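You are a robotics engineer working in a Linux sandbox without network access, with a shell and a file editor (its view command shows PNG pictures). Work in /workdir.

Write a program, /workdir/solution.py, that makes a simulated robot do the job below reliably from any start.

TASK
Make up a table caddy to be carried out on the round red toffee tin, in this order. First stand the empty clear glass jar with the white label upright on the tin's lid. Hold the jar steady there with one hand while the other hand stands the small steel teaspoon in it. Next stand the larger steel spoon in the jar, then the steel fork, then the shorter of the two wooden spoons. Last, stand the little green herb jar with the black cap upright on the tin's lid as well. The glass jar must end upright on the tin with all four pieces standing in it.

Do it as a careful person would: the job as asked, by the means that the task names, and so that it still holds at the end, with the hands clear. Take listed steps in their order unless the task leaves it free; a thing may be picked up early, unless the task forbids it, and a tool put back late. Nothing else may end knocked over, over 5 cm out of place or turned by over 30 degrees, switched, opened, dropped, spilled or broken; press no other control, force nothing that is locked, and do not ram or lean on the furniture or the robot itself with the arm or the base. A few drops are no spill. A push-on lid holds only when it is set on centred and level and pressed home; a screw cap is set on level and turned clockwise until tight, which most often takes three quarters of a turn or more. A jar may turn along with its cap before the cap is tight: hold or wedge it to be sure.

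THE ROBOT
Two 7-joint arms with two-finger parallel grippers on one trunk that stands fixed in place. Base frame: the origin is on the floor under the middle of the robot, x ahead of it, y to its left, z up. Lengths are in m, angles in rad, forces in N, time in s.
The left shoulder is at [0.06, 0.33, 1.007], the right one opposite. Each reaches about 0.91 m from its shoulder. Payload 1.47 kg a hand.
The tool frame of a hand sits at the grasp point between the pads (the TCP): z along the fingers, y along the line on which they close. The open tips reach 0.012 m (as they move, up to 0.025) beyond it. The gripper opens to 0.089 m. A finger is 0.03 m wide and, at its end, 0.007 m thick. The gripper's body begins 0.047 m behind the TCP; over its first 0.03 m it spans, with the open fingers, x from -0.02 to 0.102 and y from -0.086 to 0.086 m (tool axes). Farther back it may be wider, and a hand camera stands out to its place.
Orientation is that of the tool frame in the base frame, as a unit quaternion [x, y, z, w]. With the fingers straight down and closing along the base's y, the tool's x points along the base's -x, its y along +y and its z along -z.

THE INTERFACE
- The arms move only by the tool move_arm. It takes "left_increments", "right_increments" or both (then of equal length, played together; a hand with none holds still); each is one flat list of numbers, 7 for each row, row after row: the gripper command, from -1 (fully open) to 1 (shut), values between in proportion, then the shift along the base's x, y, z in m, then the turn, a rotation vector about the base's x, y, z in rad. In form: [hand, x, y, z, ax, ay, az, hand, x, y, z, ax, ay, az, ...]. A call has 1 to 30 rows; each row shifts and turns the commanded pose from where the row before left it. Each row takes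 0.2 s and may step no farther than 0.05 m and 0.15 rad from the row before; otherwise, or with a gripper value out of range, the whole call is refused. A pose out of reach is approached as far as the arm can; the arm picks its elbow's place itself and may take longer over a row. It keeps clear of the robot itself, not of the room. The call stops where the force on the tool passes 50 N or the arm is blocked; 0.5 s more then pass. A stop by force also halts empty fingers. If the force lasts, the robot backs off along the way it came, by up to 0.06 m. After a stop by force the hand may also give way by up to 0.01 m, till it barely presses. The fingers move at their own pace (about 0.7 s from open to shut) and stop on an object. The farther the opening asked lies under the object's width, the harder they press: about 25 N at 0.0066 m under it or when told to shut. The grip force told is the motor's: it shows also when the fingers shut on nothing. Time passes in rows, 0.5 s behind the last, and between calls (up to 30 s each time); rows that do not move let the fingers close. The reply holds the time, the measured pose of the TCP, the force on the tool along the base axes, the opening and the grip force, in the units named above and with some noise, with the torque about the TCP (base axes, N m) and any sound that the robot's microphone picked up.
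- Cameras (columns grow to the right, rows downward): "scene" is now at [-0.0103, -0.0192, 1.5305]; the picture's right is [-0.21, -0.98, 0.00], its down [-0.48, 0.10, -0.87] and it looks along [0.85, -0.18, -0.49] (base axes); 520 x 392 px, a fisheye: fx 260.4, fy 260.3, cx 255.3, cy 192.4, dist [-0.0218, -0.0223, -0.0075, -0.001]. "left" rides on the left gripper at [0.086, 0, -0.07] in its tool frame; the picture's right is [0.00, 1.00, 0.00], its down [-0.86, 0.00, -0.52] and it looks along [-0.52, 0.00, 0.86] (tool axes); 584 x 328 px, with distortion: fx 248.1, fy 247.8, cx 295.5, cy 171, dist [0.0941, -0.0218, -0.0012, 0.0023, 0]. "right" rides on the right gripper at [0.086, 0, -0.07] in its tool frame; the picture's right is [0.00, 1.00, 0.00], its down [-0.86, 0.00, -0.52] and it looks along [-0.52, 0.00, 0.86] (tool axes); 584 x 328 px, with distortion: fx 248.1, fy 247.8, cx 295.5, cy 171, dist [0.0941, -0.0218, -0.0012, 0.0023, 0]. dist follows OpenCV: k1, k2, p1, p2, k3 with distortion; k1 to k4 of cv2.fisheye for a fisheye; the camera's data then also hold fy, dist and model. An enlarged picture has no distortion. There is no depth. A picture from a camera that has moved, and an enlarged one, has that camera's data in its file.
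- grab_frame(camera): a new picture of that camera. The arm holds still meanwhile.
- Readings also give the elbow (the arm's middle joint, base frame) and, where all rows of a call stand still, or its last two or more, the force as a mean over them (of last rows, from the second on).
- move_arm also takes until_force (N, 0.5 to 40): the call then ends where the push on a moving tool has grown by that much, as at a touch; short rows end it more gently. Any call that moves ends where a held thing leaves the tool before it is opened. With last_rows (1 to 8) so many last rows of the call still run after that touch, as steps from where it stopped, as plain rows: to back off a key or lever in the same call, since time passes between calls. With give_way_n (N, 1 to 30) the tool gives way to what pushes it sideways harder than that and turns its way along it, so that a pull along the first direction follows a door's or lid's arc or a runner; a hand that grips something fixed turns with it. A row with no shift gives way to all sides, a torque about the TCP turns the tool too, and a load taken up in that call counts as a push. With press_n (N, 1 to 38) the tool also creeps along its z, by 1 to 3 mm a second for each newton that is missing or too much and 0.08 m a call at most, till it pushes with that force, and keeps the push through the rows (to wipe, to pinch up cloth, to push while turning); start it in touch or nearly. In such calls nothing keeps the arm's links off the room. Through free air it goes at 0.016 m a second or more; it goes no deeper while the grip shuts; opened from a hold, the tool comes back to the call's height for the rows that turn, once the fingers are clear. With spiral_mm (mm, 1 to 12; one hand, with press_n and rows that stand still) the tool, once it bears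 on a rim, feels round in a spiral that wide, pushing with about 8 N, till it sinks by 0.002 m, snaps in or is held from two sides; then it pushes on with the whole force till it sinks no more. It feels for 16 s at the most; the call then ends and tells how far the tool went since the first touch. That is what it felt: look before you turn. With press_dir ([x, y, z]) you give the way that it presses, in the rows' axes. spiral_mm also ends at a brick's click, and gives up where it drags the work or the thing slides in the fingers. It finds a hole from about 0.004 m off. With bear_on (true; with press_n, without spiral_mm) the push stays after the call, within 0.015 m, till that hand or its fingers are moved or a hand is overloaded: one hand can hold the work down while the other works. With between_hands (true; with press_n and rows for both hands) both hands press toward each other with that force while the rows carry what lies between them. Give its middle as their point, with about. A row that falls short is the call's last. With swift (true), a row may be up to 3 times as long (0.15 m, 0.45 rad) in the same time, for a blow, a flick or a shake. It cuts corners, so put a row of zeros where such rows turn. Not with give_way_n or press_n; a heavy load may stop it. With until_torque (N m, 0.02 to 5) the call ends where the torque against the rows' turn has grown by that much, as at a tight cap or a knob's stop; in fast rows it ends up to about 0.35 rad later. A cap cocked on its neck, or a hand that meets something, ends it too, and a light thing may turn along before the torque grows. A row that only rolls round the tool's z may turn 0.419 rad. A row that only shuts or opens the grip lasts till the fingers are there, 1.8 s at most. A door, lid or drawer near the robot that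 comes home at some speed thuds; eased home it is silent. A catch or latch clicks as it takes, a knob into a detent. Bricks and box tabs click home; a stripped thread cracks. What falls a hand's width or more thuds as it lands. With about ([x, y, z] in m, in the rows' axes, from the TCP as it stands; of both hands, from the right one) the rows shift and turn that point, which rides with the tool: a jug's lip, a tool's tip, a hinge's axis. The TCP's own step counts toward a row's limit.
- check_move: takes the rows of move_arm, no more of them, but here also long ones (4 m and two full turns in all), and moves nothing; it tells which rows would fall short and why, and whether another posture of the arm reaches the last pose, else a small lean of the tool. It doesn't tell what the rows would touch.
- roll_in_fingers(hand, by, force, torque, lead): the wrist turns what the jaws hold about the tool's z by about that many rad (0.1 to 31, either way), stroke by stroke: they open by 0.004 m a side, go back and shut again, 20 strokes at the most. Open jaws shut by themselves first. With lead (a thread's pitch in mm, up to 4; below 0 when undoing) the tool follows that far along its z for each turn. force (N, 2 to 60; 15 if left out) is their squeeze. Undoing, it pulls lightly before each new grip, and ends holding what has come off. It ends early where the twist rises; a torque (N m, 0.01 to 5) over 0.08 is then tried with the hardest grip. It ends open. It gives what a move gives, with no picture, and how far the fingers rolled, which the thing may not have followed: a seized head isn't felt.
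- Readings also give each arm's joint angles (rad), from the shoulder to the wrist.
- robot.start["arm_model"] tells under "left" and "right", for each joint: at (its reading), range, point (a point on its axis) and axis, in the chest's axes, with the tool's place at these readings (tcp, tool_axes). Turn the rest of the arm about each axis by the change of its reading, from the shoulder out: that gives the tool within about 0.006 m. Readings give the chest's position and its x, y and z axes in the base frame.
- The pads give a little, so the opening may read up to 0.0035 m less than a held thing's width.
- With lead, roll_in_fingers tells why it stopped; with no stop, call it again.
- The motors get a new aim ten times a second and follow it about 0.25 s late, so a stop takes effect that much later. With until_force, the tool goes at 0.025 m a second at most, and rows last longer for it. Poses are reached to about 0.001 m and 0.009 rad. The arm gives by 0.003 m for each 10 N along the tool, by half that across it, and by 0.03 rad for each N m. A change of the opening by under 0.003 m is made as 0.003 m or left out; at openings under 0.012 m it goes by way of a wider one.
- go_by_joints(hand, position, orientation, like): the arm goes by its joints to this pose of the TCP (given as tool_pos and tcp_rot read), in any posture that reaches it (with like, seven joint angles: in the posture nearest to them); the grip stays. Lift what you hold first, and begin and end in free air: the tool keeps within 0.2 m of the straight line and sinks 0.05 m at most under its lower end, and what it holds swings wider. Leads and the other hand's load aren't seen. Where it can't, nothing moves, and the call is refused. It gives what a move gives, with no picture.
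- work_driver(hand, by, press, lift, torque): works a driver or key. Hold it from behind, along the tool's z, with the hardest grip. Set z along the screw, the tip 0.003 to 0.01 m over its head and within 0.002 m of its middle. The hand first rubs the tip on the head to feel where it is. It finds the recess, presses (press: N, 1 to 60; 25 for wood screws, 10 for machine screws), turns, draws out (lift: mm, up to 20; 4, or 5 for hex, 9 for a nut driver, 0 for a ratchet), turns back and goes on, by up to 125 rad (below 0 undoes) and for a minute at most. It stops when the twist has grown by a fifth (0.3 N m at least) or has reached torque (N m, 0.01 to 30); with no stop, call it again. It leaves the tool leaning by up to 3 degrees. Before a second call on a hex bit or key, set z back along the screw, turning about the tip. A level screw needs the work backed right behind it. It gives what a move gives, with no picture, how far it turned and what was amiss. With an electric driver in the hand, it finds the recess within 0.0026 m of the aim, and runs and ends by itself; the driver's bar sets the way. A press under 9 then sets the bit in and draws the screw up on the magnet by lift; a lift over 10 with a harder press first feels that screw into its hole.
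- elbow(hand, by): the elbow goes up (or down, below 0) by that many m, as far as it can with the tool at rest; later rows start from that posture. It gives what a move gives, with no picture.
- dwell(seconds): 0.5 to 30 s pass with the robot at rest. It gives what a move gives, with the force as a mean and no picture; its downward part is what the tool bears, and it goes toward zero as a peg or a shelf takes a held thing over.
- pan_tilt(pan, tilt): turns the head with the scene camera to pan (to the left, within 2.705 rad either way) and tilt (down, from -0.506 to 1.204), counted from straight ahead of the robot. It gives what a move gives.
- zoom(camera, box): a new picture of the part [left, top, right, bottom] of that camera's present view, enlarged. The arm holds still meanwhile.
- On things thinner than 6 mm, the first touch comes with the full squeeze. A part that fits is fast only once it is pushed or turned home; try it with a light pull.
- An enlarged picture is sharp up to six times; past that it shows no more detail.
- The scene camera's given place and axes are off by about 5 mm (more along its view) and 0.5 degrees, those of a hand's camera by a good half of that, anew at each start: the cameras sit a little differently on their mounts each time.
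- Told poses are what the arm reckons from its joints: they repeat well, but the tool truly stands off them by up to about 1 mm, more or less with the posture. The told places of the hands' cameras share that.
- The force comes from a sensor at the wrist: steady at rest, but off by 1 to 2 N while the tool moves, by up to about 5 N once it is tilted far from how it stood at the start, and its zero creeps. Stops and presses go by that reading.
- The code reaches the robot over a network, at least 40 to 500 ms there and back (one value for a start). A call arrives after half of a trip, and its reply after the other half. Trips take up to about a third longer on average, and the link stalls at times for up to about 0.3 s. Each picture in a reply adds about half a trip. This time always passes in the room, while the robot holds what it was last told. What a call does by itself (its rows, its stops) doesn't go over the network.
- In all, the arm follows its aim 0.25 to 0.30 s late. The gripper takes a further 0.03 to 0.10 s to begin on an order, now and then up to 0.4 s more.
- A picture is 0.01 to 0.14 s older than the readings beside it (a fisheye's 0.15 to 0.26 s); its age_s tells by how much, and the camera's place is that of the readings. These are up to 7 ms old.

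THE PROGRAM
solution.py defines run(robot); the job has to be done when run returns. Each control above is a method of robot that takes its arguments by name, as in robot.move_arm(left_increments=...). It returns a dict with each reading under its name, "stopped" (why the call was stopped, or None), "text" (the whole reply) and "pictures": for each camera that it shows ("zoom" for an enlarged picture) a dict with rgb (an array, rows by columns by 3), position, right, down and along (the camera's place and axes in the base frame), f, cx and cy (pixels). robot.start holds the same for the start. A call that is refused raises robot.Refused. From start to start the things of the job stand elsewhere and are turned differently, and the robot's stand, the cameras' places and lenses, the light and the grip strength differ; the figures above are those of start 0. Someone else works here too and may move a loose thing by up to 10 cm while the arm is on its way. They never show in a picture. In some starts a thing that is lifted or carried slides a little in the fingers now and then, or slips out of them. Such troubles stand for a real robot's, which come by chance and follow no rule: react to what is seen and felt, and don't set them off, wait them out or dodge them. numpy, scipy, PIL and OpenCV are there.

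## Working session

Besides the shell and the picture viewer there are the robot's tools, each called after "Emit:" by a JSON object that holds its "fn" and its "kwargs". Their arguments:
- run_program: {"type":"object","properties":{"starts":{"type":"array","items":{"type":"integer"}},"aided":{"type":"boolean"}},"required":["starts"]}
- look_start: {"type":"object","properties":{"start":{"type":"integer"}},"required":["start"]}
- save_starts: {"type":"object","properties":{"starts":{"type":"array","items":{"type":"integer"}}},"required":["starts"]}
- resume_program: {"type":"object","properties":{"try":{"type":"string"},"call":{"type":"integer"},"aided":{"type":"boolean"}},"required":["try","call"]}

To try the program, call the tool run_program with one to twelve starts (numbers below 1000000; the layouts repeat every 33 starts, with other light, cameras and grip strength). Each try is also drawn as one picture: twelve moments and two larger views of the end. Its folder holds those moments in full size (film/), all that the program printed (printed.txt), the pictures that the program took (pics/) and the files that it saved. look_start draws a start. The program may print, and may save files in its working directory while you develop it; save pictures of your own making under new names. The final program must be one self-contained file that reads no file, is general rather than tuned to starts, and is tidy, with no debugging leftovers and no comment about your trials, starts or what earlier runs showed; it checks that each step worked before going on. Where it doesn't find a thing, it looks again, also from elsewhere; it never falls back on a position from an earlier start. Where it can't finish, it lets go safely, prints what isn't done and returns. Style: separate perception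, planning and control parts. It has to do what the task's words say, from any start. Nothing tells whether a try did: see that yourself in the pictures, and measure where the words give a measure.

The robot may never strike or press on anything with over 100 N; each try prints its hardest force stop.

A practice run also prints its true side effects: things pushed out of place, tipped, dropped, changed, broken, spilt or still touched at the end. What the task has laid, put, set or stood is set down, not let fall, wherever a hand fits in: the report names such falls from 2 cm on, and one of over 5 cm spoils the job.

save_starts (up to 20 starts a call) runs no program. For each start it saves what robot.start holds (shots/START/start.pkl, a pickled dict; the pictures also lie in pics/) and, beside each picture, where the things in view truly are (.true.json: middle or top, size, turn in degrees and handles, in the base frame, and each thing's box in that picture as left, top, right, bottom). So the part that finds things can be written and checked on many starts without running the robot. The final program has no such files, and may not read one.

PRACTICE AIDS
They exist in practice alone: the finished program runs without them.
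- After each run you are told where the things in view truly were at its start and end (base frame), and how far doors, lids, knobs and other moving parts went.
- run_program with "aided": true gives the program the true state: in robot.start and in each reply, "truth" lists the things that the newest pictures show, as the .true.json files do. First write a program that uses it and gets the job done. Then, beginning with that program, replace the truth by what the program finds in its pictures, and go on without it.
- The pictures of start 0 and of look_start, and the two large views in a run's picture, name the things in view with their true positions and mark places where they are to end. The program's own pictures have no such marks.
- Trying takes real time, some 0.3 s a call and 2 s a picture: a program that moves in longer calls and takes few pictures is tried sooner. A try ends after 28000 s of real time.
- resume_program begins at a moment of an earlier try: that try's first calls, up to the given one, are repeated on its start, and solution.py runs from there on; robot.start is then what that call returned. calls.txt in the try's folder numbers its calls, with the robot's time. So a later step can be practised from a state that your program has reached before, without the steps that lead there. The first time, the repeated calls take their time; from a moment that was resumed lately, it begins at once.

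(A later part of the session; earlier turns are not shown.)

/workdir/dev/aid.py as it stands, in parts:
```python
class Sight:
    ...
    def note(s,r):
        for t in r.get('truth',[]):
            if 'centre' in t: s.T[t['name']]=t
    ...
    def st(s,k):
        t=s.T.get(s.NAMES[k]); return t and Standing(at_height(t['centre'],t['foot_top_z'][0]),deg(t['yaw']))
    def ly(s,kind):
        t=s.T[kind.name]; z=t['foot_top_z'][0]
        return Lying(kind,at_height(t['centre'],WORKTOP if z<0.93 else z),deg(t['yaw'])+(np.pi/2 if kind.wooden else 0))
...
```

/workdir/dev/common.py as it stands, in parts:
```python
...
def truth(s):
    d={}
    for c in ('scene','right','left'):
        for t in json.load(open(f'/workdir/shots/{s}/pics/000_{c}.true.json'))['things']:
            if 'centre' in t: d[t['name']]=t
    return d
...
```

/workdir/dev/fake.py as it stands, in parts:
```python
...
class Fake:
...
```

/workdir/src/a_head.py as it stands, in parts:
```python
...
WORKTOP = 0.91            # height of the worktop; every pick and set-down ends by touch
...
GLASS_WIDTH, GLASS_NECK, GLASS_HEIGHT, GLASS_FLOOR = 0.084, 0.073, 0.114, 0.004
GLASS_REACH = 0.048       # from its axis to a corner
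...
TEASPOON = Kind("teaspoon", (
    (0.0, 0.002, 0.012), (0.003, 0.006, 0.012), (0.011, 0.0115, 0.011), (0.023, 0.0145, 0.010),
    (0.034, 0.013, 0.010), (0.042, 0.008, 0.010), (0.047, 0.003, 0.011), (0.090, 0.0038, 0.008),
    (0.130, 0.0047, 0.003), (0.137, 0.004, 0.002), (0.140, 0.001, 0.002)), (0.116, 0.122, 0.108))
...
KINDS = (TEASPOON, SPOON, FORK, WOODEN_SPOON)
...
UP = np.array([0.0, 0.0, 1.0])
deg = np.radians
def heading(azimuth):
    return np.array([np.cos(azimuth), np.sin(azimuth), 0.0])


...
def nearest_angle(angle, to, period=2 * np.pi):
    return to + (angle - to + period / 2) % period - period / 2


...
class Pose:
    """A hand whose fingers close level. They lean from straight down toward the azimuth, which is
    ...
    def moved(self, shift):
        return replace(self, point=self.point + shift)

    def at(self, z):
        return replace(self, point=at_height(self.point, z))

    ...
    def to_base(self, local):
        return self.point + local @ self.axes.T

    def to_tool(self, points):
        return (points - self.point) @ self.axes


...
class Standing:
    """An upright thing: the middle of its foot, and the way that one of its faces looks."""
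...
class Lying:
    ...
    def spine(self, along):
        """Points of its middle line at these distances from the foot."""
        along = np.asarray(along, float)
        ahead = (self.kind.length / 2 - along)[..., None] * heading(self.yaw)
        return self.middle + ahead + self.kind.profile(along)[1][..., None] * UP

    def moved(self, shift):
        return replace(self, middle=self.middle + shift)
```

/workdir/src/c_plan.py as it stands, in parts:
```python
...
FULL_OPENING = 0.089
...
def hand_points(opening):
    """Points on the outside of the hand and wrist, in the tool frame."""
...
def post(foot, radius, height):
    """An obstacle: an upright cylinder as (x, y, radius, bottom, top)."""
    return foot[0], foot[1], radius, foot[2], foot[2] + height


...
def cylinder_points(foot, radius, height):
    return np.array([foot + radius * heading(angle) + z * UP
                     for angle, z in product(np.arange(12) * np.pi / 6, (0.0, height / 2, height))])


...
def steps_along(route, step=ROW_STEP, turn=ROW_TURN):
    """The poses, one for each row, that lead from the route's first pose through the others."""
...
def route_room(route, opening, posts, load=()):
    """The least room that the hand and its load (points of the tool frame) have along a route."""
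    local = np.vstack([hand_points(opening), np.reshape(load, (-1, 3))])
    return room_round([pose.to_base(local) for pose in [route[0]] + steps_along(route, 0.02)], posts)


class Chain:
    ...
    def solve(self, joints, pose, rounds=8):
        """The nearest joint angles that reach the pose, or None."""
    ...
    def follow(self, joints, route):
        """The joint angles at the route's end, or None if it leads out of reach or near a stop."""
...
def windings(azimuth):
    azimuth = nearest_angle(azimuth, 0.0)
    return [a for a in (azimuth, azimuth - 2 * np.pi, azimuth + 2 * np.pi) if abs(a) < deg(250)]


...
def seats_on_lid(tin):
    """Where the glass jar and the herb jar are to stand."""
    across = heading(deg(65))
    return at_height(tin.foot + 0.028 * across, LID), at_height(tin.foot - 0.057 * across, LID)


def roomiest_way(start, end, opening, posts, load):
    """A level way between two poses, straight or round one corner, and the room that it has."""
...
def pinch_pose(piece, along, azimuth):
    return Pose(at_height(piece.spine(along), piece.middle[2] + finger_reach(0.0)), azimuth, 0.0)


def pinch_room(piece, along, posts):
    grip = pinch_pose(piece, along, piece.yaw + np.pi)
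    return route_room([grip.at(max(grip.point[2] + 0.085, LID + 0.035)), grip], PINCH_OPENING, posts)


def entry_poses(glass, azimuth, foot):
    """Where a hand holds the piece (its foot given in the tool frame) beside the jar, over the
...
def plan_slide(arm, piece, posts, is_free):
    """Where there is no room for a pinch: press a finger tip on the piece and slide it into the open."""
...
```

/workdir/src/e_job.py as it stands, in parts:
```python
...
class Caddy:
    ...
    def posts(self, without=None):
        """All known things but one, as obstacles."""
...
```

```bash
cd /workdir; cat src/d_control.py src/e_job.py
```

```text
# ======================================================================================
# Control
# ======================================================================================


class Outcome(Enum):
    DONE = "arrived"
    TOUCHED = "met something"
    LOST = "lost its load"
    FAILED = "was stopped or fell short"


class Setback(Exception):
    """A step went wrong in a way that a fresh look and another go may mend."""


class Link:
    """The robot's controls, and its newest readings."""

    def __init__(self, robot):
        self.robot, self.readings = robot, dict(robot.start)

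    def call(self, control, **arguments):
        try:
            reply = getattr(self.robot, control)(**arguments)
        except self.robot.Refused as refusal:
            raise Setback(f"{control} was refused: {refusal}") from refusal
        self.readings.update(reply)
        return reply


class Arm:
    REST_JOINTS = np.array([0.0, -0.8, 0.0, 2.2, 0.0, 1.4, 0.0])

    def __init__(self, link, side):
        self.link, self.side = link, side
        self.sign = 1 if side == "left" else -1
        self.chain = Chain(link.readings, side)
        self.rest = Pose(np.array([0.33, self.sign * 0.42, WORKTOP + 0.24]), 0.0, 0.3)
        self.rest_joints = self.chain.solve(self.REST_JOINTS, self.rest, rounds=40)
        self.opening = FULL_OPENING
        self.pose, self.axes = self.rest, self.rest.axes
        self.take_measured_pose()
        self.find_winding()

    def reading(self, name):
        return np.array(self.link.readings[f"{self.side}_{name}"], float)

    @property
    def joints(self):
        return self.reading("joint angles")

    @property
    def gap(self):
        return float(self.reading("finger_gap"))

    @property
    def measured_axes(self):
        return Rotation.from_quat(self.reading("tcp_rot")).as_matrix()

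    def take_measured_pose(self):
        self.axes = self.measured_axes
        across, fingers = self.axes[:, 1], self.axes[:, 2]
        azimuth = nearest_angle(np.arctan2(across[0], -across[1]), self.pose.azimuth)
        self.pose = Pose(self.reading("tool_pos"), azimuth, np.arctan2(fingers @ heading(azimuth), -fingers[2]))

    def find_winding(self):
        """Count the azimuth so that turning back to zero unwinds the wrist."""
        def strain(pose):
            joints = self.chain.follow(self.joints, [pose, self.rest])
            return np.inf if joints is None else np.abs(joints - self.rest_joints).max()

        self.pose = min((replace(self.pose, azimuth=a) for a in windings(self.pose.azimuth)), key=strain)

    def send(self, rows, **options):
        grip = float(np.clip(1 - 2 * self.opening / FULL_OPENING, -1, 1))
        numbers = [float(number) for row in rows for number in (grip, *row)]
        return self.link.call("move_arm", **{f"{self.side}_increments": numbers}, **options)["stopped"]

    def set_opening(self, opening):
        if opening != self.opening:
            self.opening = opening
            self.send([np.zeros(6)])

    def move(self, *route, step=ROW_STEP, **options):
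        """Go through the poses; the options are those of move_arm."""
        poses = steps_along([self.pose, *route], step)
        if np.linalg.norm(turn_between(self.axes, self.pose.axes)) > 0.02:
            poses.insert(0, self.pose)
        for first in range(0, len(poses), 30):
            outcome = self.run_rows(poses[first:first + 30], options)
            if outcome is not Outcome.DONE:
                return outcome
        return Outcome.DONE

    def run_rows(self, poses, options):
        passed, rows, axes = [self.pose], [], self.axes
        for pose in poses:
            turn = turn_between(axes, pose.axes)
            turn *= min(1.0, 0.148 / max(np.linalg.norm(turn), 1e-9))
            rows.append(np.r_[pose.point - passed[-1].point, turn])
            axes = Rotation.from_rotvec(turn).as_matrix() @ axes
            passed.append(pose)
        stopped = self.send(rows, **options)
        point = self.reading("tool_pos")
        if stopped and "as much as was asked" in stopped:
            self.pose = min(passed[:1] + steps_along(passed, 0.0003), key=lambda pose: np.linalg.norm(pose.point - point))
            self.axes = self.pose.axes
            return Outcome.TOUCHED
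        self.pose, self.axes = poses[-1], axes
        on_target = (np.linalg.norm(point - self.pose.point) < 0.006
                     and np.linalg.norm(turn_between(self.measured_axes, axes)) < 0.04)
        if stopped or not on_target or "press_n" in options:
            self.take_measured_pose()
        if stopped and "left the tool" in stopped:
            return Outcome.LOST
        return Outcome.DONE if on_target and not stopped else Outcome.FAILED

    def go(self, *route, **options):
        """A move that has to arrive."""
        outcome = self.move(*route, **options)
        if outcome is not Outcome.DONE:
            raise Setback(f"the {self.side} hand {outcome.value}")

    def feel(self, *route, force=3.0):
        """A slow move that ends at the first touch; tells whether there was one."""
        outcome = self.move(*route, step=0.02, until_force=force)
        if outcome in (Outcome.LOST, Outcome.FAILED):
            raise Setback(f"the {self.side} hand {outcome.value}")
        return outcome is Outcome.TOUCHED

    def grip(self, least, most, what):
        self.set_opening(0.0)
        if not least <= self.gap <= most:
            raise Setback(f"the fingers did not close on the {what}")

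    def park(self):
        """Rise clear of the things, go to the rest pose and take up the rest posture."""
        if np.linalg.norm(self.pose.point - self.rest.point) > 0.01:
            route = [self.pose.at(max(self.pose.point[2], WORKTOP + 0.215)), self.rest]
            self.move(route[0])
            if self.chain.follow(self.joints, [self.pose, self.rest]) is not None:
                self.move(self.rest)
            else:
                self.move(replace(self.pose, point=self.rest.point + [0.05, -self.sign * 0.08, 0.03]))
        if np.abs(self.joints - self.rest_joints).max() > 0.45 or np.linalg.norm(self.pose.point - self.rest.point) > 0.01:
            self.link.call("go_by_joints", hand=self.side, position=self.rest.point.tolist(),
                           orientation=Rotation.from_matrix(self.rest.axes).as_quat().tolist(),
                           like=self.rest_joints.tolist())
            self.pose = self.rest
            self.take_measured_pose()


# ======================================================================================
# The job
# ======================================================================================

ATTEMPTS = 7


class Caddy:
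    def __init__(self, robot):
        self.link = Link(robot)
        self.left, self.right = Arm(self.link, "left"), Arm(self.link, "right")
        self.sight = Sight(self.link)
        self.tin = self.glass = self.herb = self.salt = None
        self.pieces = {}          # those that still lie about, by kind
        self.stood = []           # kinds that stand in the jar

    def posts(self, without=None):
        """All known things but one, as obstacles."""
        sized = ((self.tin, TIN_RADIUS, TIN_HEIGHT), (self.glass, GLASS_REACH, GLASS_HEIGHT),
                 (self.herb, HERB_RADIUS, HERB_HEIGHT), (self.salt, SALT_RADIUS, SALT_HEIGHT))
        posts = [post(thing.foot, radius, height) for thing, radius, height in sized if thing and thing is not without]
        if len(self.stood) > 1:
            posts.append(post(self.glass.foot + GLASS_HEIGHT * UP, 0.06, 0.06))
        for piece in self.pieces.values():
            if piece is not without:
                posts += piece_posts(piece)
        return posts

    def begin(self):
        self.sight.turn_head(0.0)
        self.left.park()
        self.right.park()
        self.tin, self.glass, self.herb, self.salt, self.pieces = self.sight.survey()
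        self.right.go(camera_over(at_height(self.tin.foot, LID), 0.24, 0.3))
        self.tin = self.sight.tin_from_hand(self.right, self.tin)

    def stand_glass(self):
        arm = self.right
        arm.set_opening(FULL_OPENING)
        arm.go(camera_over(self.glass.foot + GLASS_HEIGHT * UP, 0.19))
        self.glass = self.sight.glass_from_hand(arm, self.glass)
        plan = plan_glass(arm, self.glass, seats_on_lid(self.tin)[0], self.posts(self.glass))
        if plan is None:
            raise Setback("there is no way to the glass jar")
        arm.go(plan.reach[0])
        self.glass = self.sight.glass_from_hand(arm, self.glass)
        grip = plan.reach[-1]
        arm.feel(grip, force=4.0)
        if arm.pose.point[2] > grip.point[2] + 0.008:
            raise Setback("a finger came down on the glass jar")
        arm.grip(GLASS_NECK - 0.004, FULL_OPENING - 0.002, "glass jar")
        arm.go(grip.moved(0.02 * UP), step=0.01)
        arm.go(*plan.carry, step=0.025)
        self.sight.close_up(seats_on_lid(self.tin)[0], 0.14)
        if not arm.feel(arm.pose.moved(-0.04 * UP), force=4.0):
            raise Setback("the glass jar did not meet the lid")
        arm.set_opening(FULL_OPENING)
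        arm.go(arm.pose.moved(0.06 * UP), step=0.012)
        self.glass = Standing(seats_on_lid(self.tin)[0], arm.pose.azimuth)
        arm.go(camera_over(self.glass.foot + GLASS_HEIGHT * UP, 0.19, arm.pose.azimuth))
        self.glass = self.sight.glass_from_hand(arm, self.glass)
        arm.park()

    def steady_glass(self, arm):
        plan = plan_steadying(arm, self.glass)
        if plan is None:
            raise Setback("there is no way to steady the glass jar")
        arm.set_opening(FULL_OPENING)
        arm.go(*plan.reach[:-1])
        self.sight.hand_view(arm)
        arm.feel(plan.reach[-1], force=4.0)
        arm.grip(GLASS_WIDTH - 0.005, FULL_OPENING - 0.002, "glass jar")

    def let_go_of_glass(self, arm):
        arm.set_opening(FULL_OPENING)
        arm.move(arm.pose.moved(-0.09 * heading(arm.pose.azimuth)), step=0.012)
        arm.park()

    def slide_into_the_open(self, arm, piece):
        plan = plan_slide(arm, piece, self.posts(piece), self.sight.is_free)
        if plan is None:
            raise Setback(f"there is no room at the {piece.kind.name}")
        arm.set_opening(PINCH_OPENING)
        arm.go(*plan.reach[:2])
        seen = self.sight.piece_from_hand(arm, piece)
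        press = plan.reach[-1].moved(seen.middle - piece.middle)
        arm.set_opening(0.0)
        arm.go(press.at(arm.pose.point[2]))
        if not arm.feel(press.moved(-0.012 * UP)) or arm.pose.point[2] > press.point[2] + 0.012:
            raise Setback(f"the finger did not come down on the {piece.kind.name}")
        shift = plan.carry[0].point - plan.reach[-1].point
        arm.go(arm.pose.moved(shift), step=0.008, press_n=4.0)
        arm.go(arm.pose.at(plan.carry[1].point[2]))
        arm.park()
        return self.sight.find_piece(piece.kind)

    def stand_piece(self, kind):
        self.pieces[kind] = piece = self.sight.find_piece(kind)
        self.glass = self.sight.glass_on_lid(self.glass)
        arm, other = (self.left, self.right) if piece.middle[1] > self.tin.foot[1] else (self.right, self.left)
        plan = plan_piece(arm, piece, self.glass, self.posts(piece), 0.006)
        if plan is None:
            self.pieces[kind] = piece = self.slide_into_the_open(arm, piece)
            plan = plan_piece(arm, piece, self.glass, self.posts(piece), 0.002)
        if plan is None:
            raise Setback(f"there is no way to the {kind.name}")
        if kind is TEASPOON and other.gap > GLASS_WIDTH + 0.003:
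            self.steady_glass(other)
        arm.set_opening(PINCH_OPENING)
        arm.go(*plan.reach[:-1])
        seen = self.sight.piece_from_hand(arm, piece)
        along = piece.kind.length / 2 - (plan.reach[-1].point - piece.middle) @ heading(piece.yaw)
        grip = pinch_pose(seen, along, nearest_angle(seen.yaw + np.pi, arm.pose.azimuth))
        arm.go(grip.at(arm.pose.point[2]))
        if not arm.feel(grip.moved(-0.006 * UP)) or arm.pose.point[2] > grip.point[2] + 0.003:
            raise Setback(f"the fingers did not reach the worktop beside the {kind.name}")
        arm.go(arm.pose.moved(0.0004 * UP))
        arm.grip(0.004, 0.016, kind.name)
        foot = arm.pose.to_tool(seen.spine(0.0))
        foot[1] = 0.0
        entry = entry_poses(self.glass, plan.carry[-1].azimuth, foot)
        arm.go(plan.carry[0], step=0.01)
        arm.go(*plan.carry[1:-1], entry[0])
        self.sight.close_up(self.glass.foot + 0.14 * UP, 0.17)
        arm.go(entry[1], step=0.02)
        self.sight.close_up(self.glass.foot + 0.14 * UP, 0.17)
        arm.feel(*entry[2:])
        arm.set_opening(0.024)
        arm.go(arm.pose.moved(-0.05 * heading(arm.pose.azimuth) + 0.02 * UP), step=0.012)
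        del self.pieces[kind]
        self.stood.append(kind)
        arm.park()
        if kind is TEASPOON:
            self.let_go_of_glass(other)

    def stand_herb(self):
        arm = self.right
        self.herb = self.sight.find_herb()
        self.glass = self.sight.glass_on_lid(self.glass)
        seat = seats_on_lid(self.tin)[1]
        plan = plan_herb(arm, self.herb, seat, self.glass, self.posts(self.herb))
        if plan is None:
            raise Setback("there is no way to the herb jar")
        arm.set_opening(0.07)
        arm.go(*plan.reach[:-1])
        seen = self.sight.herb_from_hand(arm, self.herb)
        arm.feel(plan.reach[-1].moved(seen.foot - self.herb.foot), force=4.0)
        arm.grip(0.03, 0.044, "herb jar")
        arm.go(arm.pose.moved(0.02 * UP), step=0.01)
        arm.go(*plan.carry, step=0.025)
        if not arm.feel(arm.pose.moved(-0.04 * UP)):
            raise Setback("the herb jar did not meet the lid")
        arm.set_opening(0.062)
        arm.go(arm.pose.moved(-0.07 * heading(arm.pose.azimuth) + 0.015 * UP), step=0.012)
        arm.park()
        self.sight.close_up(self.glass.foot + 0.08 * UP, 0.17)

    def attempt(self, what, step, *arguments):
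        for _ in range(ATTEMPTS):
            try:
                step(*arguments)
                return True
            except Setback as setback:
                print(f"{what}: {setback}")
                for arm in (self.left, self.right):
                    if not (arm.opening == 0.0 and arm.gap > 0.078 and arm.pose.lean > 1.3):
                        arm.set_opening(max(arm.opening, min(arm.gap + 0.02, FULL_OPENING)))
                        arm.park()
                if what == "glass jar":
                    self.tin, self.glass, self.herb, self.salt, self.pieces = self.sight.survey()
        return False

    def make(self):
        self.begin()
        if self.attempt("glass jar", self.stand_glass):
            for kind in KINDS:
                self.attempt(kind.name, self.stand_piece, kind)
            self.attempt("herb jar", self.stand_herb)


def run(robot):
    Caddy(robot).make()
```

```bash
cd /workdir; cat dev/aid.py dev/logger.py dev/build.sh dev/fake.py dev/common.py
```

```text
class Sight:
    NAMES={'tin':'tin of toffees','glass':'glass jar','herb':'spice jar','salt':'salt canister'}
    def __init__(s,link): s.link=link; s.T={}; s.note(link.readings); s.head=None
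    def note(s,r):
        for t in r.get('truth',[]):
            if 'centre' in t: s.T[t['name']]=t
    def turn_head(s,pan):
        s.link.call('pan_tilt',pan=pan,tilt=0.8); s.head=View(s.link.call('grab_frame',camera='scene')['pictures']['scene'])
    def close_up(s,point,half):
        uv=s.head.project(point); h=half/np.linalg.norm(point-s.head.place)*s.head.focal[0]
        s.note(s.link.call('zoom',camera='scene',box=[int(v) for v in (*(uv-h),*(uv+h))]))
    def hand_view(s,arm): s.note(s.link.call('grab_frame',camera=arm.side))
    def st(s,k):
        t=s.T.get(s.NAMES[k]); return t and Standing(at_height(t['centre'],t['foot_top_z'][0]),deg(t['yaw']))
    def ly(s,kind):
        t=s.T[kind.name]; z=t['foot_top_z'][0]
        return Lying(kind,at_height(t['centre'],WORKTOP if z<0.93 else z),deg(t['yaw'])+(np.pi/2 if kind.wooden else 0))
    def half(s,sign): s.close_up(np.array([0.53,0.22 if sign>0 else -0.13,WORKTOP+0.02]),0.27)
    def survey(s):
        s.half(-1); s.half(1)
        return s.st('tin'),s.st('glass'),s.st('herb'),s.st('salt'),{k:s.ly(k) for k in KINDS}
    def tin_from_hand(s,arm,g): s.hand_view(arm); return s.st('tin')
    def glass_from_hand(s,arm,g): s.hand_view(arm); return s.st('glass')
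    def herb_from_hand(s,arm,g): s.hand_view(arm); return s.st('herb')
    def piece_from_hand(s,arm,g): s.hand_view(arm); return s.ly(g.kind)
    def glass_on_lid(s,g): s.close_up(g.foot+0.08*UP,0.17); return s.st('glass')
    def find_piece(s,k): s.half(-1 if k is TEASPOON else 1); return s.ly(k)
    def find_herb(s): s.half(-1); return s.st('herb')
    def is_free(s,P):
        o=np.array(s.T['salt canister']['centre'] if 'salt canister' in s.T else s.T['salt lid']['centre'])[:2]-[0.678,-0.062]; x,y=(P[:,:2]-o).T
        return bool(np.all((x>0.37)&(y>-0.215)&(y<0.45)&(x<np.where(y<-0.12,0.76,0.57))))


class _Logged:
    def __init__(s,robot):
        s._r=robot; s.start=robot.start; s.Refused=robot.Refused; s._f=open('log.jsonl','w'); s._n=0; s._put('start',{},robot.start)
    def _put(s,name,k,r):
        import json,sys,time
        f=sys._getframe(2); st=[]
        while f: st.append(f.f_code.co_name+':'+str(f.f_lineno)); f=f.f_back
        d={a:b for a,b in r.items() if a not in('pictures','text','arm_model')}
        d.update(n=s._n,call=name,args={a:(len(b)//7 if a.endswith('increments') else b) for a,b in k.items()},stack=st,pics=list(r.get('pictures',{})),heard=[l for l in r.get('text','').split('\n') if 'heard' in l],cpu=time.process_time())
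        s._f.write(json.dumps(d,default=lambda o:o.tolist())+'\n'); s._f.flush(); s._n+=1
    def __getattr__(s,name):
        def f(**k):
            r=getattr(s._r,name)(**k); s._put(name,k,r); return r
        return f
_run=run
def run(robot): _run(_Logged(robot))
#!/bin/bash
cd /workdir
case $1 in
 aid) cat src/a_head.py src/b_see.py dev/aid.py src/c_plan.py src/d_control.py src/e_job.py dev/logger.py > solution.py;;
 log) cat src/a_head.py src/b_see.py src/c_plan.py src/d_control.py src/e_job.py dev/logger.py > solution.py;;
 final) cat src/a_head.py src/b_see.py src/c_plan.py src/d_control.py src/e_job.py > solution.py;;
esac
python3 -m py_compile solution.py && cp solution.py dev/sol.py
"""kinematic stand-in for the robot: checks planning on all layouts offline"""
import sys,time
from common import *
import sol
from sol import *
class Fake:
    class Refused(Exception): pass
    def __init__(s,n):
        s.start=start(n); s.T=truth(n); s.S={k:v for k,v in s.start.items() if k!='pictures'}
        salt=np.array(s.T['short wooden spoon']['centre'])-[0.39,0.2,0.916]; s.off=salt
        s.T['salt canister']={'name':'salt canister','centre':(np.array([0.678,-0.062,0.981])+salt).tolist(),'yaw':0,'foot_top_z':[0.91,1.05]}
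        s.start['truth']=list(s.T.values())
        s.C={h:Chain(s.start,h) for h in('left','right')}
n=0
def plans(n,verbose=True):
    F=Fake(n); c=Caddy(F); c.sight.note(F.start); S=c.sight; out=[]
    for a in (c.left,c.right):
        q=a.chain.follow(a.joints,[a.pose,a.rest]); out.append('%s%.1f'%(a.side[0],-1 if q is None else np.abs(q-a.rest_joints).max()))
        a.pose=a.rest; c.link.readings[a.side+'_joint angles']=a.rest_joints
    c.tin,c.glass,c.herb,c.salt=[S.st(k) for k in('tin','glass','herb','salt')]; c.pieces={k:S.ly(k) for k in KINDS}
    o=F.off; pot=[post(np.array([0.85,-0.175,0.91])+o,0.058,0.18),post(np.array([0.745,-0.047,0.91])+o,0.04,0.128)]+[post(np.array([0.81,-0.146,0.91])+o+t*heading(deg(-114)),0.008,0.3) for t in np.linspace(-0.034,0.034,7)]
    seat=seats_on_lid(c.tin); t0=time.time()
    p=plan_glass(c.right,c.glass,seat[0],c.posts(c.glass))
    if p: g=p.reach[-1]; out.append('glass az%4.0f l%.2f d%.0f salt%.0f pot%.0f via%d'%(np.degrees(g.azimuth),g.lean,(1.024-g.point[2])*1e3,1e3*route_room(p.reach,FULL_OPENING,c.posts(c.glass)),1e3*route_room(p.reach+p.carry,FULL_OPENING,pot),len(p.carry)))
    else: out.append('glass NONE')
    c.glass=Standing(seat[0],0.0)
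    if not plan_steadying(c.left,c.glass): out.append('NOHOLD')
    for k in KINDS:
        pc=c.pieces[k]; a=c.right if k is TEASPOON else c.left; p=plan_piece(a,pc,c.glass,c.posts(pc),0.006); txt=k.name[:2]
        if p is None:
            sl=plan_slide(a,pc,c.posts(pc),S.is_free)
            if sl:
                sh=sl.carry[0].point-sl.reach[-1].point; pc=c.pieces[k]=pc.moved(sh); txt+='>%.0f,%.0f'%(sh[0]*1e3,sh[1]*1e3); p=plan_piece(a,pc,c.glass,c.posts(pc),0.002)
            else: txt+=' NOSLIDE'
        out.append(txt+(' NONE' if p is None else ' %.0f/%.0f m%.0f'%(np.degrees(p.reach[-1].azimuth),np.degrees(p.carry[-1].azimuth),p.merit*1e3)))
        del c.pieces[k]; c.stood.append(k)
    p=plan_herb(c.right,c.herb,seat[1],c.glass,c.posts(c.herb))
    out.append('herb '+('NONE' if p is None else '%.0f/%.0f l%.0f m%.0f'%(np.degrees(p.reach[-1].azimuth),np.degrees(p.carry[-1].azimuth),np.degrees(p.carry[-1].lean),(p.merit-0.02*p.carry[-1].lean)*1e3)))
    print(n,'|'.join(out),'%.0fs'%(time.time()-t0))
if __name__=='__main__':
    for n in (map(int,sys.argv[1:]) if sys.argv[1:] else range(33)): plans(n)
import json,pickle,glob,numpy as np
def truth(s):
    d={}
    for c in ('scene','right','left'):
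        for t in json.load(open(f'/workdir/shots/{s}/pics/000_{c}.true.json'))['things']:
            if 'centre' in t: d[t['name']]=t
    return d
def start(s): return pickle.load(open(f'/workdir/shots/{s}/start.pkl','rb'))
import cv2
from base import View
def load(path):
    p=json.load(open(path+'.json')); p['rgb']=cv2.imread(path+'.png')[:,:,::-1].copy(); return p
def ortho(v,c,half,z,res,hy=None):
    hy=hy or half
    xs=np.arange(half,-half,-res); ys=np.arange(hy,-hy,-res)
    X,Y=np.meshgrid(xs+c[0],ys+c[1],indexing='ij')
    uv=v.project(np.stack([X,Y,np.full_like(X,z)],-1)).astype(np.float32)
    return cv2.remap(v.rgb,uv[...,0],uv[...,1],cv2.INTER_LINEAR)
def show(name,*ims,fx=1):
    h=max(i.shape[0] for i in ims)
    ims=[np.dstack([i]*3) if i.ndim==2 else i for i in ims]
    im=np.hstack([np.pad(i,((0,h-i.shape[0]),(0,2),(0,0))) for i in ims])
    if fx!=1: im=cv2.resize(im,None,fx=fx,fy=fx,interpolation=cv2.INTER_CUBIC if fx>1 else cv2.INTER_AREA)
    cv2.imwrite(name,im[:,:,::-1])
def sheet(name,ims,cols,fx=1):
    h=max(i.shape[0] for i in ims); w=max(i.shape[1] for i in ims)
    ims=[np.dstack([i]*3) if i.ndim==2 else i for i in ims]
    ims=[np.pad(i,((0,h-i.shape[0]+2),(0,w-i.shape[1]+2),(0,0))) for i in ims]
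    while len(ims)%cols: ims.append(np.zeros_like(ims[0]))
    im=np.vstack([np.hstack(ims[k:k+cols]) for k in range(0,len(ims),cols)])
    if fx!=1: im=cv2.resize(im,None,fx=fx,fy=fx,interpolation=cv2.INTER_CUBIC if fx>1 else cv2.INTER_AREA)
    cv2.imwrite(name,im[:,:,::-1])
def pics(run):
    d=glob.glob(f'/workdir/runs/{run}*')[0]
    return [f[:-4] for f in sorted(glob.glob(d+'/pics/*.png'))]
```

View /workdir/start0/pics/000_scene.png

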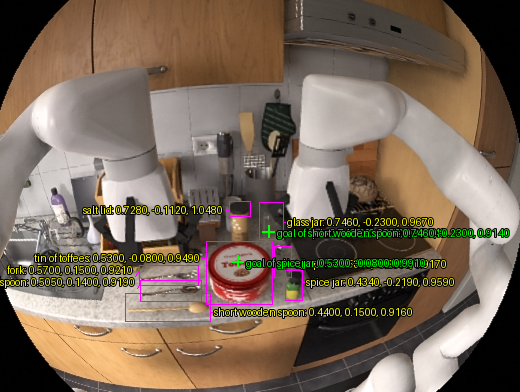

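```bash
cd /workdir; cat dev/base.py; cd dev; python3 - <<'E'
from common import *
for s in range(33):
    T=truth(s); o=np.array(T['short wooden spoon']['centre'])-[0.39,0.2,0.916]
    f=lambda k: '%5.3f %6.3f %4.0f'%(*T[k]['centre'][:2],T[k]['yaw']) if k in T else '---'
    print(s,'tin',f('tin of toffees'),'gl',f('glass jar'),'herb',f('spice jar'),'tea',f('teaspoon'),'sp',f('spoon'),'fk',f('fork'),'w',f('short wooden spoon'))
E
```

```text
import numpy as np, cv2, pickle
from scipy.spatial.transform import Rotation as Rot
UP=np.array([0,0,1.0])
def unit(v):
    v=np.asarray(v,float); return v/np.linalg.norm(v)
def tool_rot(azimuth,lean):
    """fingers lean from straight down toward azimuth; camera (+x) on the azimuth side"""
    h=np.array([np.cos(azimuth),np.sin(azimuth),0])
    z=-UP*np.cos(lean)+h*np.sin(lean); x=h*np.cos(lean)+UP*np.sin(lean)
    return np.column_stack([x,np.cross(z,x),z])
class View:
    def __init__(s,p):
        s.rgb=p.get('rgb'); s.pos=np.array(p['position'],float)
        A=np.array([p['right'],p['down'],p['along']],float)
        u,_,vt=np.linalg.svd(A); s.A=u@vt
        s.fx=p['f']; s.fy=p.get('fy',p['f']); s.cx=p['cx']; s.cy=p['cy']
        s.dist=np.array(p['dist'],float) if p.get('dist') is not None else None
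        s.fish=p.get('model')=='fisheye'
    def project(s,P):
        c=(np.asarray(P,float)-s.pos)@s.A.T
        X,Y,Z=c[...,0],c[...,1],c[...,2]
        if s.fish:
            r=np.hypot(X,Y)+1e-12; t=np.arctan2(r,Z); k=s.dist; t2=t*t
            g=t*(1+t2*(k[0]+t2*(k[1]+t2*(k[2]+t2*k[3]))))/r
            x,y=X*g,Y*g
        else:
            Z=np.maximum(Z,1e-6); x,y=X/Z,Y/Z
            if s.dist is not None:
                k1,k2,p1,p2,k3=s.dist; r2=np.minimum(x*x+y*y,3.0); g=1+r2*(k1+r2*(k2+r2*k3))
                x,y=x*g+2*p1*x*y+p2*(r2+2*x*x),y*g+p1*(r2+2*y*y)+2*p2*x*y
        return np.stack([x*s.fx+s.cx,y*s.fy+s.cy],-1)
    def rays(s,uv):
        uv=np.asarray(uv,float); K=np.array([[s.fx,0,s.cx],[0,s.fy,s.cy],[0,0,1]])
        p=uv.reshape(-1,1,2)
        if s.fish: n=cv2.fisheye.undistortPoints(p,K,s.dist)
        else: n=cv2.undistortPoints(p,K,s.dist)
        d=np.c_[n.reshape(-1,2),np.ones(len(p))]@s.A
        return (d/np.linalg.norm(d,axis=1,keepdims=True)).reshape(uv.shape[:-1]+(3,))
    def on_plane(s,uv,z):
        d=s.rays(uv); return s.pos+d*((z-s.pos[2])/d[...,2])[...,None]
class Bot:
    def __init__(s,robot):
        s.r=robot; s.last=robot.start; s.grip={'left':-1,'right':-1}; s.n=0
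    def pose(s,h): return np.array(s.last[h+'_tool_pos']),Rot.from_quat(s.last[h+'_tcp_rot']).as_matrix()
    def call(s,name,**k):
        r=getattr(s.r,name)(**k)
        if 'left_tool_pos' in r: s.last=r
        return r
    def go(s,h,p,R=None,step=0.04,turn=0.12,**k):
        p0,R0=s.pose(h); R=R0 if R is None else R
        d=np.array(p)-p0; w=Rot.from_matrix(R@R0.T).as_rotvec()
        n=max(1,int(np.ceil(max(np.linalg.norm(d)/step,np.linalg.norm(w)/turn))))
        row=[s.grip[h],*(d/n),*(w/n)]
        while n>0:
            m=min(n,30); n-=m
            r=s.call('move_arm',**{h+'_increments':[float(v) for v in row*m]},**k)
            if r['stopped']: print('STOPPED',r['stopped']); break
        return r
    def save(s,r,name):
        for c,p in r['pictures'].items():
            pickle.dump(dict(p,reading={k:v for k,v in r.items() if k not in('pictures',)}),open(f'{name}_{c}.pkl','wb'))
    def zoom_at(s,cam,view,P,half,name):
        u,v=View(view).project(P); 
        r=s.call('zoom',camera=cam,box=[int(u-half),int(v-half),int(u+half),int(v+half)]); s.save(r,name); return r
0 tin 0.530 -0.080  -90 gl 0.746 -0.230    6 herb 0.434 -0.219  141 tea 0.580 -0.230    0 sp 0.505  0.140  -90 fk 0.570  0.150  -90 w 0.440  0.150    0
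1 tin 0.476 -0.051   -3 gl 0.734 -0.186  -98 herb 0.400 -0.190  -90 tea 0.531 -0.191    0 sp 0.464  0.250   93 fk 0.520  0.200  -90 w 0.390  0.200    0
2 tin 0.480 -0.030  -90 gl 0.685 -0.179 -109 herb 0.419 -0.187  180 tea 0.530 -0.180    0 sp 0.455  0.190  -90 fk 0.507  0.261  -90 w 0.390  0.200    0
3 tin 0.480 -0.030  -90 gl 0.734 -0.186  -98 herb 0.384 -0.175 -152 tea 0.528 -0.162   -1 sp 0.455  0.190  -90 fk 0.520  0.200  -90 w 0.390  0.200    0
4 tin 0.480 -0.030  -90 gl 0.695 -0.184  111 herb 0.420 -0.173  -99 tea 0.540 -0.185  -24 sp 0.455  0.190  -90 fk 0.520  0.200  -90 w 0.390  0.200    0
5 tin 0.469 -0.050  -88 gl 0.685 -0.196   67 herb 0.400 -0.190  -90 tea 0.530 -0.180    0 sp 0.455  0.190  -90 fk 0.520  0.200  -90 w 0.390  0.200    0
6 tin 0.480 -0.080  -90 gl 0.666 -0.227 -159 herb 0.403 -0.254 -164 tea 0.530 -0.230    0 sp 0.455  0.140  -90 fk 0.520  0.150  -90 w 0.390  0.150    0
7 tin 0.430 -0.030  -90 gl 0.633 -0.176 -146 herb 0.375 -0.165  178 tea 0.490 -0.164  175 sp 0.405  0.190  -90 fk 0.470  0.200  -90 w 0.340  0.200    0
8 tin 0.460  0.008   -4 gl 0.698 -0.144   40 herb 0.381 -0.149  -14 tea 0.530 -0.130    0 sp 0.455  0.240  -90 fk 0.533  0.231   90 w 0.390  0.250    0
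9 tin 0.471 -0.049  -91 gl 0.643 -0.187  103 herb 0.349 -0.203  148 tea 0.480 -0.180    0 sp 0.405  0.190  -90 fk 0.470  0.200  -90 w 0.340  0.200    0
10 tin 0.480 -0.030  -90 gl 0.685 -0.168   -9 herb 0.394 -0.206  -67 tea 0.530 -0.180    0 sp 0.455  0.190  -90 fk 0.520  0.200  -90 w 0.390  0.200    0
11 tin 0.507 -0.106 -179 gl 0.694 -0.234  119 herb 0.383 -0.249  101 tea 0.530 -0.230    0 sp 0.455  0.140  -90 fk 0.520  0.150  -90 w 0.390  0.150    0
12 tin 0.480  0.020  -90 gl 0.703 -0.125   -7 herb 0.396 -0.117   14 tea 0.530 -0.130    0 sp 0.455  0.240  -90 fk 0.520  0.250  -90 w 0.390  0.250    0
13 tin 0.480  0.020  -90 gl 0.709 -0.115   -2 herb 0.387 -0.116  -63 tea 0.530 -0.130    0 sp 0.455  0.240  -90 fk 0.520  0.250  -90 w 0.390  0.250    0
14 tin 0.430 -0.030  -90 gl 0.637 -0.172  159 herb 0.371 -0.169   31 tea 0.480 -0.180    0 sp 0.401  0.249   94 fk 0.470  0.200  -90 w 0.340  0.200    0
15 tin 0.480 -0.030  -90 gl 0.700 -0.170 -170 herb 0.441 -0.208  -98 tea 0.565 -0.199 -157 sp 0.457  0.174   99 fk 0.520  0.200  -90 w 0.390  0.200    0
16 tin 0.480  0.020  -90 gl 0.734 -0.136  -98 herb 0.367 -0.126   -5 tea 0.530 -0.130    0 sp 0.455  0.240  -90 fk 0.523  0.339  -88 w 0.390  0.250    0
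17 tin 0.430  0.020  -90 gl 0.617 -0.131   74 herb 0.353 -0.123   49 tea 0.480 -0.130    0 sp 0.405  0.240  -90 fk 0.470  0.250  -90 w 0.340  0.250    0
18 tin 0.430 -0.030  -90 gl 0.684 -0.186  -98 herb 0.378 -0.177 -152 tea 0.547 -0.175 -177 sp 0.405  0.190  -90 fk 0.470  0.200  -90 w 0.340  0.200    0
19 tin 0.530 -0.030  -90 gl 0.757 -0.174  107 herb 0.437 -0.173   51 tea 0.580 -0.180    0 sp 0.505  0.190  -90 fk 0.570  0.200  -90 w 0.440  0.200    0
20 tin 0.480 -0.030  -90 gl 0.704 -0.181  -17 herb 0.419 -0.205  -17 tea 0.530 -0.180    0 sp 0.445  0.243  -90 fk 0.520  0.200  -90 w 0.390  0.200    0
21 tin 0.480 -0.030  -90 gl 0.677 -0.187   94 herb 0.367 -0.195   88 tea 0.530 -0.180    0 sp 0.455  0.190  -90 fk 0.513  0.240   82 w 0.390  0.200    0
22 tin 0.480 -0.030  -90 gl 0.734 -0.186  -98 herb 0.373 -0.192 -106 tea 0.564 -0.164  172 sp 0.455  0.190  -90 fk 0.543  0.185  -90 w 0.390  0.200    0
23 tin 0.480 -0.030  -90 gl 0.681 -0.173 -174 herb 0.417 -0.182   77 tea 0.530 -0.180    0 sp 0.455  0.190  -90 fk 0.520  0.200  -90 w 0.390  0.200    0
24 tin 0.480 -0.030  -90 gl 0.690 -0.183   30 herb 0.382 -0.173  151 tea 0.547 -0.178 -174 sp 0.455  0.190  -90 fk 0.520  0.200  -90 w 0.390  0.200    0
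25 tin 0.430 -0.030  -90 gl 0.643 -0.186 -145 herb 0.328 -0.167  142 tea 0.480 -0.180    0 sp 0.405  0.190  -90 fk 0.470  0.200  -90 w 0.340  0.200    0
26 tin 0.480 -0.030  -90 gl 0.710 -0.165  177 herb 0.466 -0.158  -95 tea 0.586 -0.191  148 sp 0.455  0.190  -90 fk 0.520  0.200  -90 w 0.390  0.200    0
27 tin 0.490 -0.099 -172 gl 0.734 -0.236  -98 herb 0.374 -0.250  146 tea 0.546 -0.247  173 sp 0.455  0.140  -90 fk 0.510  0.171  -87 w 0.390  0.150    0
28 tin 0.430  0.020  -90 gl 0.684 -0.136  -98 herb 0.340 -0.148  -58 tea 0.528 -0.140 -170 sp 0.405  0.240  -90 fk 0.471  0.231   82 w 0.340  0.250    0
29 tin 0.461  0.012   88 gl 0.644 -0.114  177 herb 0.325 -0.087  -24 tea 0.455 -0.146  -16 sp 0.405  0.240  -90 fk 0.470  0.250  -90 w 0.340  0.250    0
30 tin 0.530 -0.080  -90 gl 0.746 -0.231   23 herb 0.435 -0.258 -171 tea 0.580 -0.230    0 sp 0.505  0.140  -90 fk 0.565  0.128   86 w 0.440  0.150    0
31 tin 0.480 -0.030  -90 gl 0.734 -0.186  -98 herb 0.450 -0.158  176 tea 0.582 -0.198 -171 sp 0.455  0.190  -90 fk 0.520  0.200  -90 w 0.390  0.200    0
32 tin 0.530 -0.030  -90 gl 0.745 -0.192   41 herb 0.471 -0.183   95 tea 0.580 -0.180    0 sp 0.508  0.255  -92 fk 0.570  0.200  -90 w 0.440  0.200    0
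```

```bash
cd /workdir/dev; cat > dbg1.py <<'E'
from fake import *
for n in (0,1,5,10):
    F=Fake(n); c=Caddy(F); c.sight.note(F.start); S=c.sight
    for a in (c.left,c.right): a.pose=a.rest; c.link.readings[a.side+'_joint angles']=a.rest_joints
    c.tin,c.glass,c.herb,c.salt=[S.st(k) for k in('tin','glass','herb','salt')]; c.pieces={k:S.ly(k) for k in KINDS}
    c.glass=Standing(seats_on_lid(c.tin)[0],0.0); a=c.right; pc=c.pieces[TEASPOON]
    sl=plan_slide(a,pc,c.posts(pc),S.is_free); sh=sl.carry[0].point-sl.reach[-1].point; pc=c.pieces[TEASPOON]=pc.moved(sh)
    print(n,sh.round(3),[round(pinch_room(pc,al,c.posts(pc)),4) for al in TEASPOON.grips])
    for az in windings(pc.yaw+np.pi):
        grip=pinch_pose(pc,0.116,az); load=grip.to_tool(pc.spine(0.0)); entry=entry_poses(c.glass,deg(75),load)
        route=[a.pose,grip.at(WORKTOP+0.215),grip,grip.at(WORKTOP+0.215),entry[0]]
        q=a.joints
        for i in range(4):
            q2=a.chain.follow(q,route[i:i+2]); print('  ',round(az,2),i,None if q2 is None else q2.round(2))
            if q2 is None:
                for p in steps_along(route[i:i+2]):
                    q3=a.chain.solve(q,p); 
                    if q3 is None or np.abs(q3-q).max()>0.45 or np.minimum(q3-a.chain.limits[:,0],a.chain.limits[:,1]-q3).min()<0.1: print('     fail',p.point.round(3),round(p.azimuth,2),round(p.lean,2),q.round(2),q3); break
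                    q=q3
                break
            q=q2
print(a.chain.limits)
E
python3 dbg1.py
```

```text
0 [ 0.056 -0.033  0.   ] [0.031, 0.0286, 0.0346]
   -3.14 0 None
     fail [ 0.57  -0.275  1.127] -2.9 0.02 [-0.39  0.17  0.57  1.39 -0.1   1.64  2.95] [-0.36517571  0.20454538  0.56255951  1.35713233 -0.10996256  1.63355515
  3.08328649]
   3.14 0 None
     fail [ 0.58  -0.269  1.126] 3.02 0.01 [ 0.6   0.21 -0.59  1.36  0.12  1.63 -2.87] [ 0.58688587  0.23875332 -0.57455279  1.32330061  0.13080456  1.6277547
 -2.98952366]
1 [ 0.077 -0.021  0.   ] [0.0267, 0.0229, 0.0321]
   -3.14 0 None
     fail [ 0.535 -0.236  1.128] -2.78 0.03 [-0.47  0.07  0.69  1.5  -0.06  1.63  2.88] [-0.44886798  0.10303624  0.70029981  1.4760521  -0.07032027  1.62103178
  3.02646144]
   3.14 0 None
     fail [ 0.562 -0.212  1.125] 3.14 0.0 [ 0.68  0.15 -0.53  1.42  0.08  1.6  -2.86] [ 0.67570286  0.18300772 -0.51546141  1.38841388  0.0897866   1.59341695
 -2.97239567]
5 [ 0.077 -0.021  0.   ] [0.0236, 0.0193, 0.0294]
   -3.14 0 None
     fail [ 0.535 -0.226  1.128] -2.78 0.03 [-0.47  0.07  0.71  1.5  -0.06  1.63  2.9 ] [-0.44454215  0.11010186  0.72039132  1.47076031 -0.07568941  1.62250319
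  3.05061969]
   3.14 0 [ 0.68  0.19 -0.5   1.38  0.09  1.6  -2.95]
   3.14 1 None
     fail [ 0.561 -0.201  0.967] 3.14 0.0 [ 0.71  0.16 -0.49  1.78  0.08  1.22 -2.95] [ 0.70353768  0.17955287 -0.48539661  1.84625276  0.09189572  1.13787635
 -2.95540816]
10 [ 0.077 -0.021  0.   ] [0.0315, 0.0281, 0.0363]
   -3.14 0 None
     fail [ 0.535 -0.226  1.128] -2.78 0.03 [-0.46  0.08  0.71  1.5  -0.06  1.63  2.9 ] [-0.4427771   0.11100078  0.71921327  1.46912215 -0.07610582  1.62326493
  3.05082063]
   3.14 0 [ 0.68  0.19 -0.5   1.38  0.09  1.6  -2.95]
   3.14 1 None
     fail [ 0.561 -0.201  0.967] 3.14 0.0 [ 0.7   0.16 -0.49  1.78  0.08  1.22 -2.95] [ 0.70241249  0.17997583 -0.48420628  1.844992    0.09185049  1.1386054
 -2.95554271]
[[-3.05433  3.05433]
 [-2.02458  2.05949]
 [-3.05433  3.05433]
 [-0.05236  3.15905]
 [-3.05433  3.05433]
 [-1.65806  3.10669]
 [-3.05433  3.05433]]
```

```bash
cd /workdir/dev; cat > dbg1.py <<'E'
from fake import *
for n in (1,13,26):
    F=Fake(n); c=Caddy(F); c.sight.note(F.start); S=c.sight
    for a in (c.left,c.right): a.pose=a.rest; c.link.readings[a.side+'_joint angles']=a.rest_joints
    c.tin,c.glass,c.herb,c.salt=[S.st(k) for k in('tin','glass','herb','salt')]; c.pieces={k:S.ly(k) for k in KINDS}
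    o=F.off; pot=[post(np.array([0.85,-0.175,0.91])+o,0.058,0.18),post(np.array([0.745,-0.047,0.91])+o,0.04,0.128)]+[post(np.array([0.81,-0.146,0.91])+o+t*heading(deg(-114)),0.008,0.3) for t in np.linspace(-0.034,0.034,7)]
    glass=c.glass; posts=c.posts(glass); seat=seats_on_lid(c.tin)[0]
    az=nearest_angle(glass.yaw,0,np.pi/2)
    for lean in (0.45,0.55,0.62,0.7,0.78,0.85,1.0):
      for depth,back in ((0.018,0),(0.012,0),(0.012,0.01)):
        grip=Pose(glass.foot+(GLASS_HEIGHT-depth)*UP-back*heading(az),az,lean); reach=[grip.moved(0.075*UP),grip]
        lift=(seat[2]-glass.foot[2]+0.025)*UP
        over=Pose(seat+(GLASS_HEIGHT-depth+0.025)*UP,0,lean); load=grip.to_tool(cylinder_points(glass.foot,GLASS_REACH,GLASS_HEIGHT))
        carry,wr=roomiest_way(grip.moved(lift),over,GLASS_WIDTH,posts,load)
        print(n,lean,depth,back,'room %.0f way %.0f pot %.0f over %.0f'%(1e3*route_room(reach,FULL_OPENING,posts),1e3*wr,1e3*route_room(reach+carry,FULL_OPENING,pot),1e3*(grip.to_base(hand_points(FULL_OPENING))[:,0].max()-glass.foot[0])))
E
python3 dbg1.py; ls ../runs/006_start28/pics | head -30
```

```text
1 0.45 0.018 0 room 15 way 12 pot -4 over 67
1 0.45 0.012 0 room 19 way 12 pot -4 over 67
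1 0.45 0.012 0.01 room 13 way 12 pot -3 over 57
1 0.55 0.018 0 room 9 way 12 pot -2 over 57
1 0.55 0.012 0 room 13 way 12 pot -2 over 57
1 0.55 0.012 0.01 room 9 way 12 pot 7 over 47
1 0.62 0.018 0 room 5 way 12 pot 4 over 50
1 0.62 0.012 0 room 9 way 12 pot 4 over 50
1 0.62 0.012 0.01 room 7 way 12 pot 14 over 40
1 0.7 0.018 0 room 2 way 12 pot 12 over 43
1 0.7 0.012 0 room 5 way 12 pot 12 over 43
1 0.7 0.012 0.01 room 4 way 12 pot 21 over 33
1 0.78 0.018 0 room -0 way 12 pot 19 over 35
1 0.78 0.012 0 room 0 way 12 pot 19 over 35
1 0.78 0.012 0.01 room 0 way 12 pot 29 over 25
1 0.85 0.018 0 room -2 way 12 pot 26 over 28
1 0.85 0.012 0 room -2 way 12 pot 26 over 28
1 0.85 0.012 0.01 room -3 way 12 pot 34 over 18
1 1.0 0.018 0 room -5 way 12 pot 29 over 25
1 1.0 0.012 0 room -5 way 12 pot 30 over 25
1 1.0 0.012 0.01 room -7 way 12 pot 35 over 15
13 0.45 0.018 0 room -6 way 12 pot 14 over 66
13 0.45 0.012 0 room -2 way 12 pot 14 over 66
13 0.45 0.012 0.01 room -2 way 12 pot 24 over 56
13 0.55 0.018 0 room -7 way 12 pot 25 over 56
13 0.55 0.012 0 room -5 way 12 pot 25 over 56
13 0.55 0.012 0.01 room -5 way 12 pot 30 over 46
13 0.62 0.018 0 room -7 way 12 pot 26 over 49
13 0.62 0.012 0 room -7 way 12 pot 26 over 49
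13 0.62 0.012 0.01 room -6 way 12 pot 30 over 39
13 0.7 0.018 0 room -9 way 12 pot 26 over 41
13 0.7 0.012 0 room -7 way 12 pot 26 over 41
13 0.7 0.012 0.01 room -5 way 12 pot 30 over 31
13 0.78 0.018 0 room -11 way 12 pot 27 over 34
13 0.78 0.012 0 room -7 way 12 pot 27 over 34
13 0.78 0.012 0.01 room -5 way 12 pot 31 over 24
13 0.85 0.018 0 room -10 way 12 pot 27 over 26
13 0.85 0.012 0 room -10 way 12 pot 27 over 26
13 0.85 0.012 0.01 room -6 way 12 pot 31 over 16
13 1.0 0.018 0 room -11 way 12 pot 28 over 20
13 1.0 0.012 0 room -7 way 12 pot 28 over 20
13 1.0 0.012 0.01 room -5 way 12 pot 32 over 10
26 0.45 0.018 0 room -6 way 12 pot 14 over 67
26 0.45 0.012 0 room -2 way 12 pot 14 over 67
26 0.45 0.012 0.01 room -2 way 12 pot 24 over 57
26 0.55 0.018 0 room -7 way 12 pot 25 over 56
26 0.55 0.012 0 room -5 way 12 pot 25 over 56
26 0.55 0.012 0.01 room -5 way 12 pot 29 over 46
26 0.62 0.018 0 room -8 way 12 pot 26 over 49
26 0.62 0.012 0 room -8 way 12 pot 26 over 49
26 0.62 0.012 0.01 room -7 way 12 pot 29 over 39
26 0.7 0.018 0 room -9 way 12 pot 26 over 42
26 0.7 0.012 0 room -8 way 12 pot 26 over 42
26 0.7 0.012 0.01 room -6 way 12 pot 29 over 32
26 0.78 0.018 0 room -13 way 12 pot 26 over 34
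26 0.78 0.012 0 room -8 way 12 pot 26 over 34
26 0.78 0.012 0.01 room -7 way 12 pot 30 over 24
26 0.85 0.018 0 room -12 way 12 pot 26 over 27
26 0.85 0.012 0 room -10 way 12 pot 26 over 27
26 0.85 0.012 0.01 room -6 way 12 pot 30 over 17
26 1.0 0.018 0 room -12 way 12 pot 27 over 21
26 1.0 0.012 0 room -9 way 12 pot 27 over 21
26 1.0 0.012 0.01 room -6 way 12 pot 31 over 11
000_left.json
000_left.png
000_right.json
000_right.png
000_scene.json
000_scene.png
005_scene.json
005_scene.png
006_zoom.json
006_zoom.png
008_right.json
008_right.png
022_zoom.json
022_zoom.png
025_right.json
025_right.png
```

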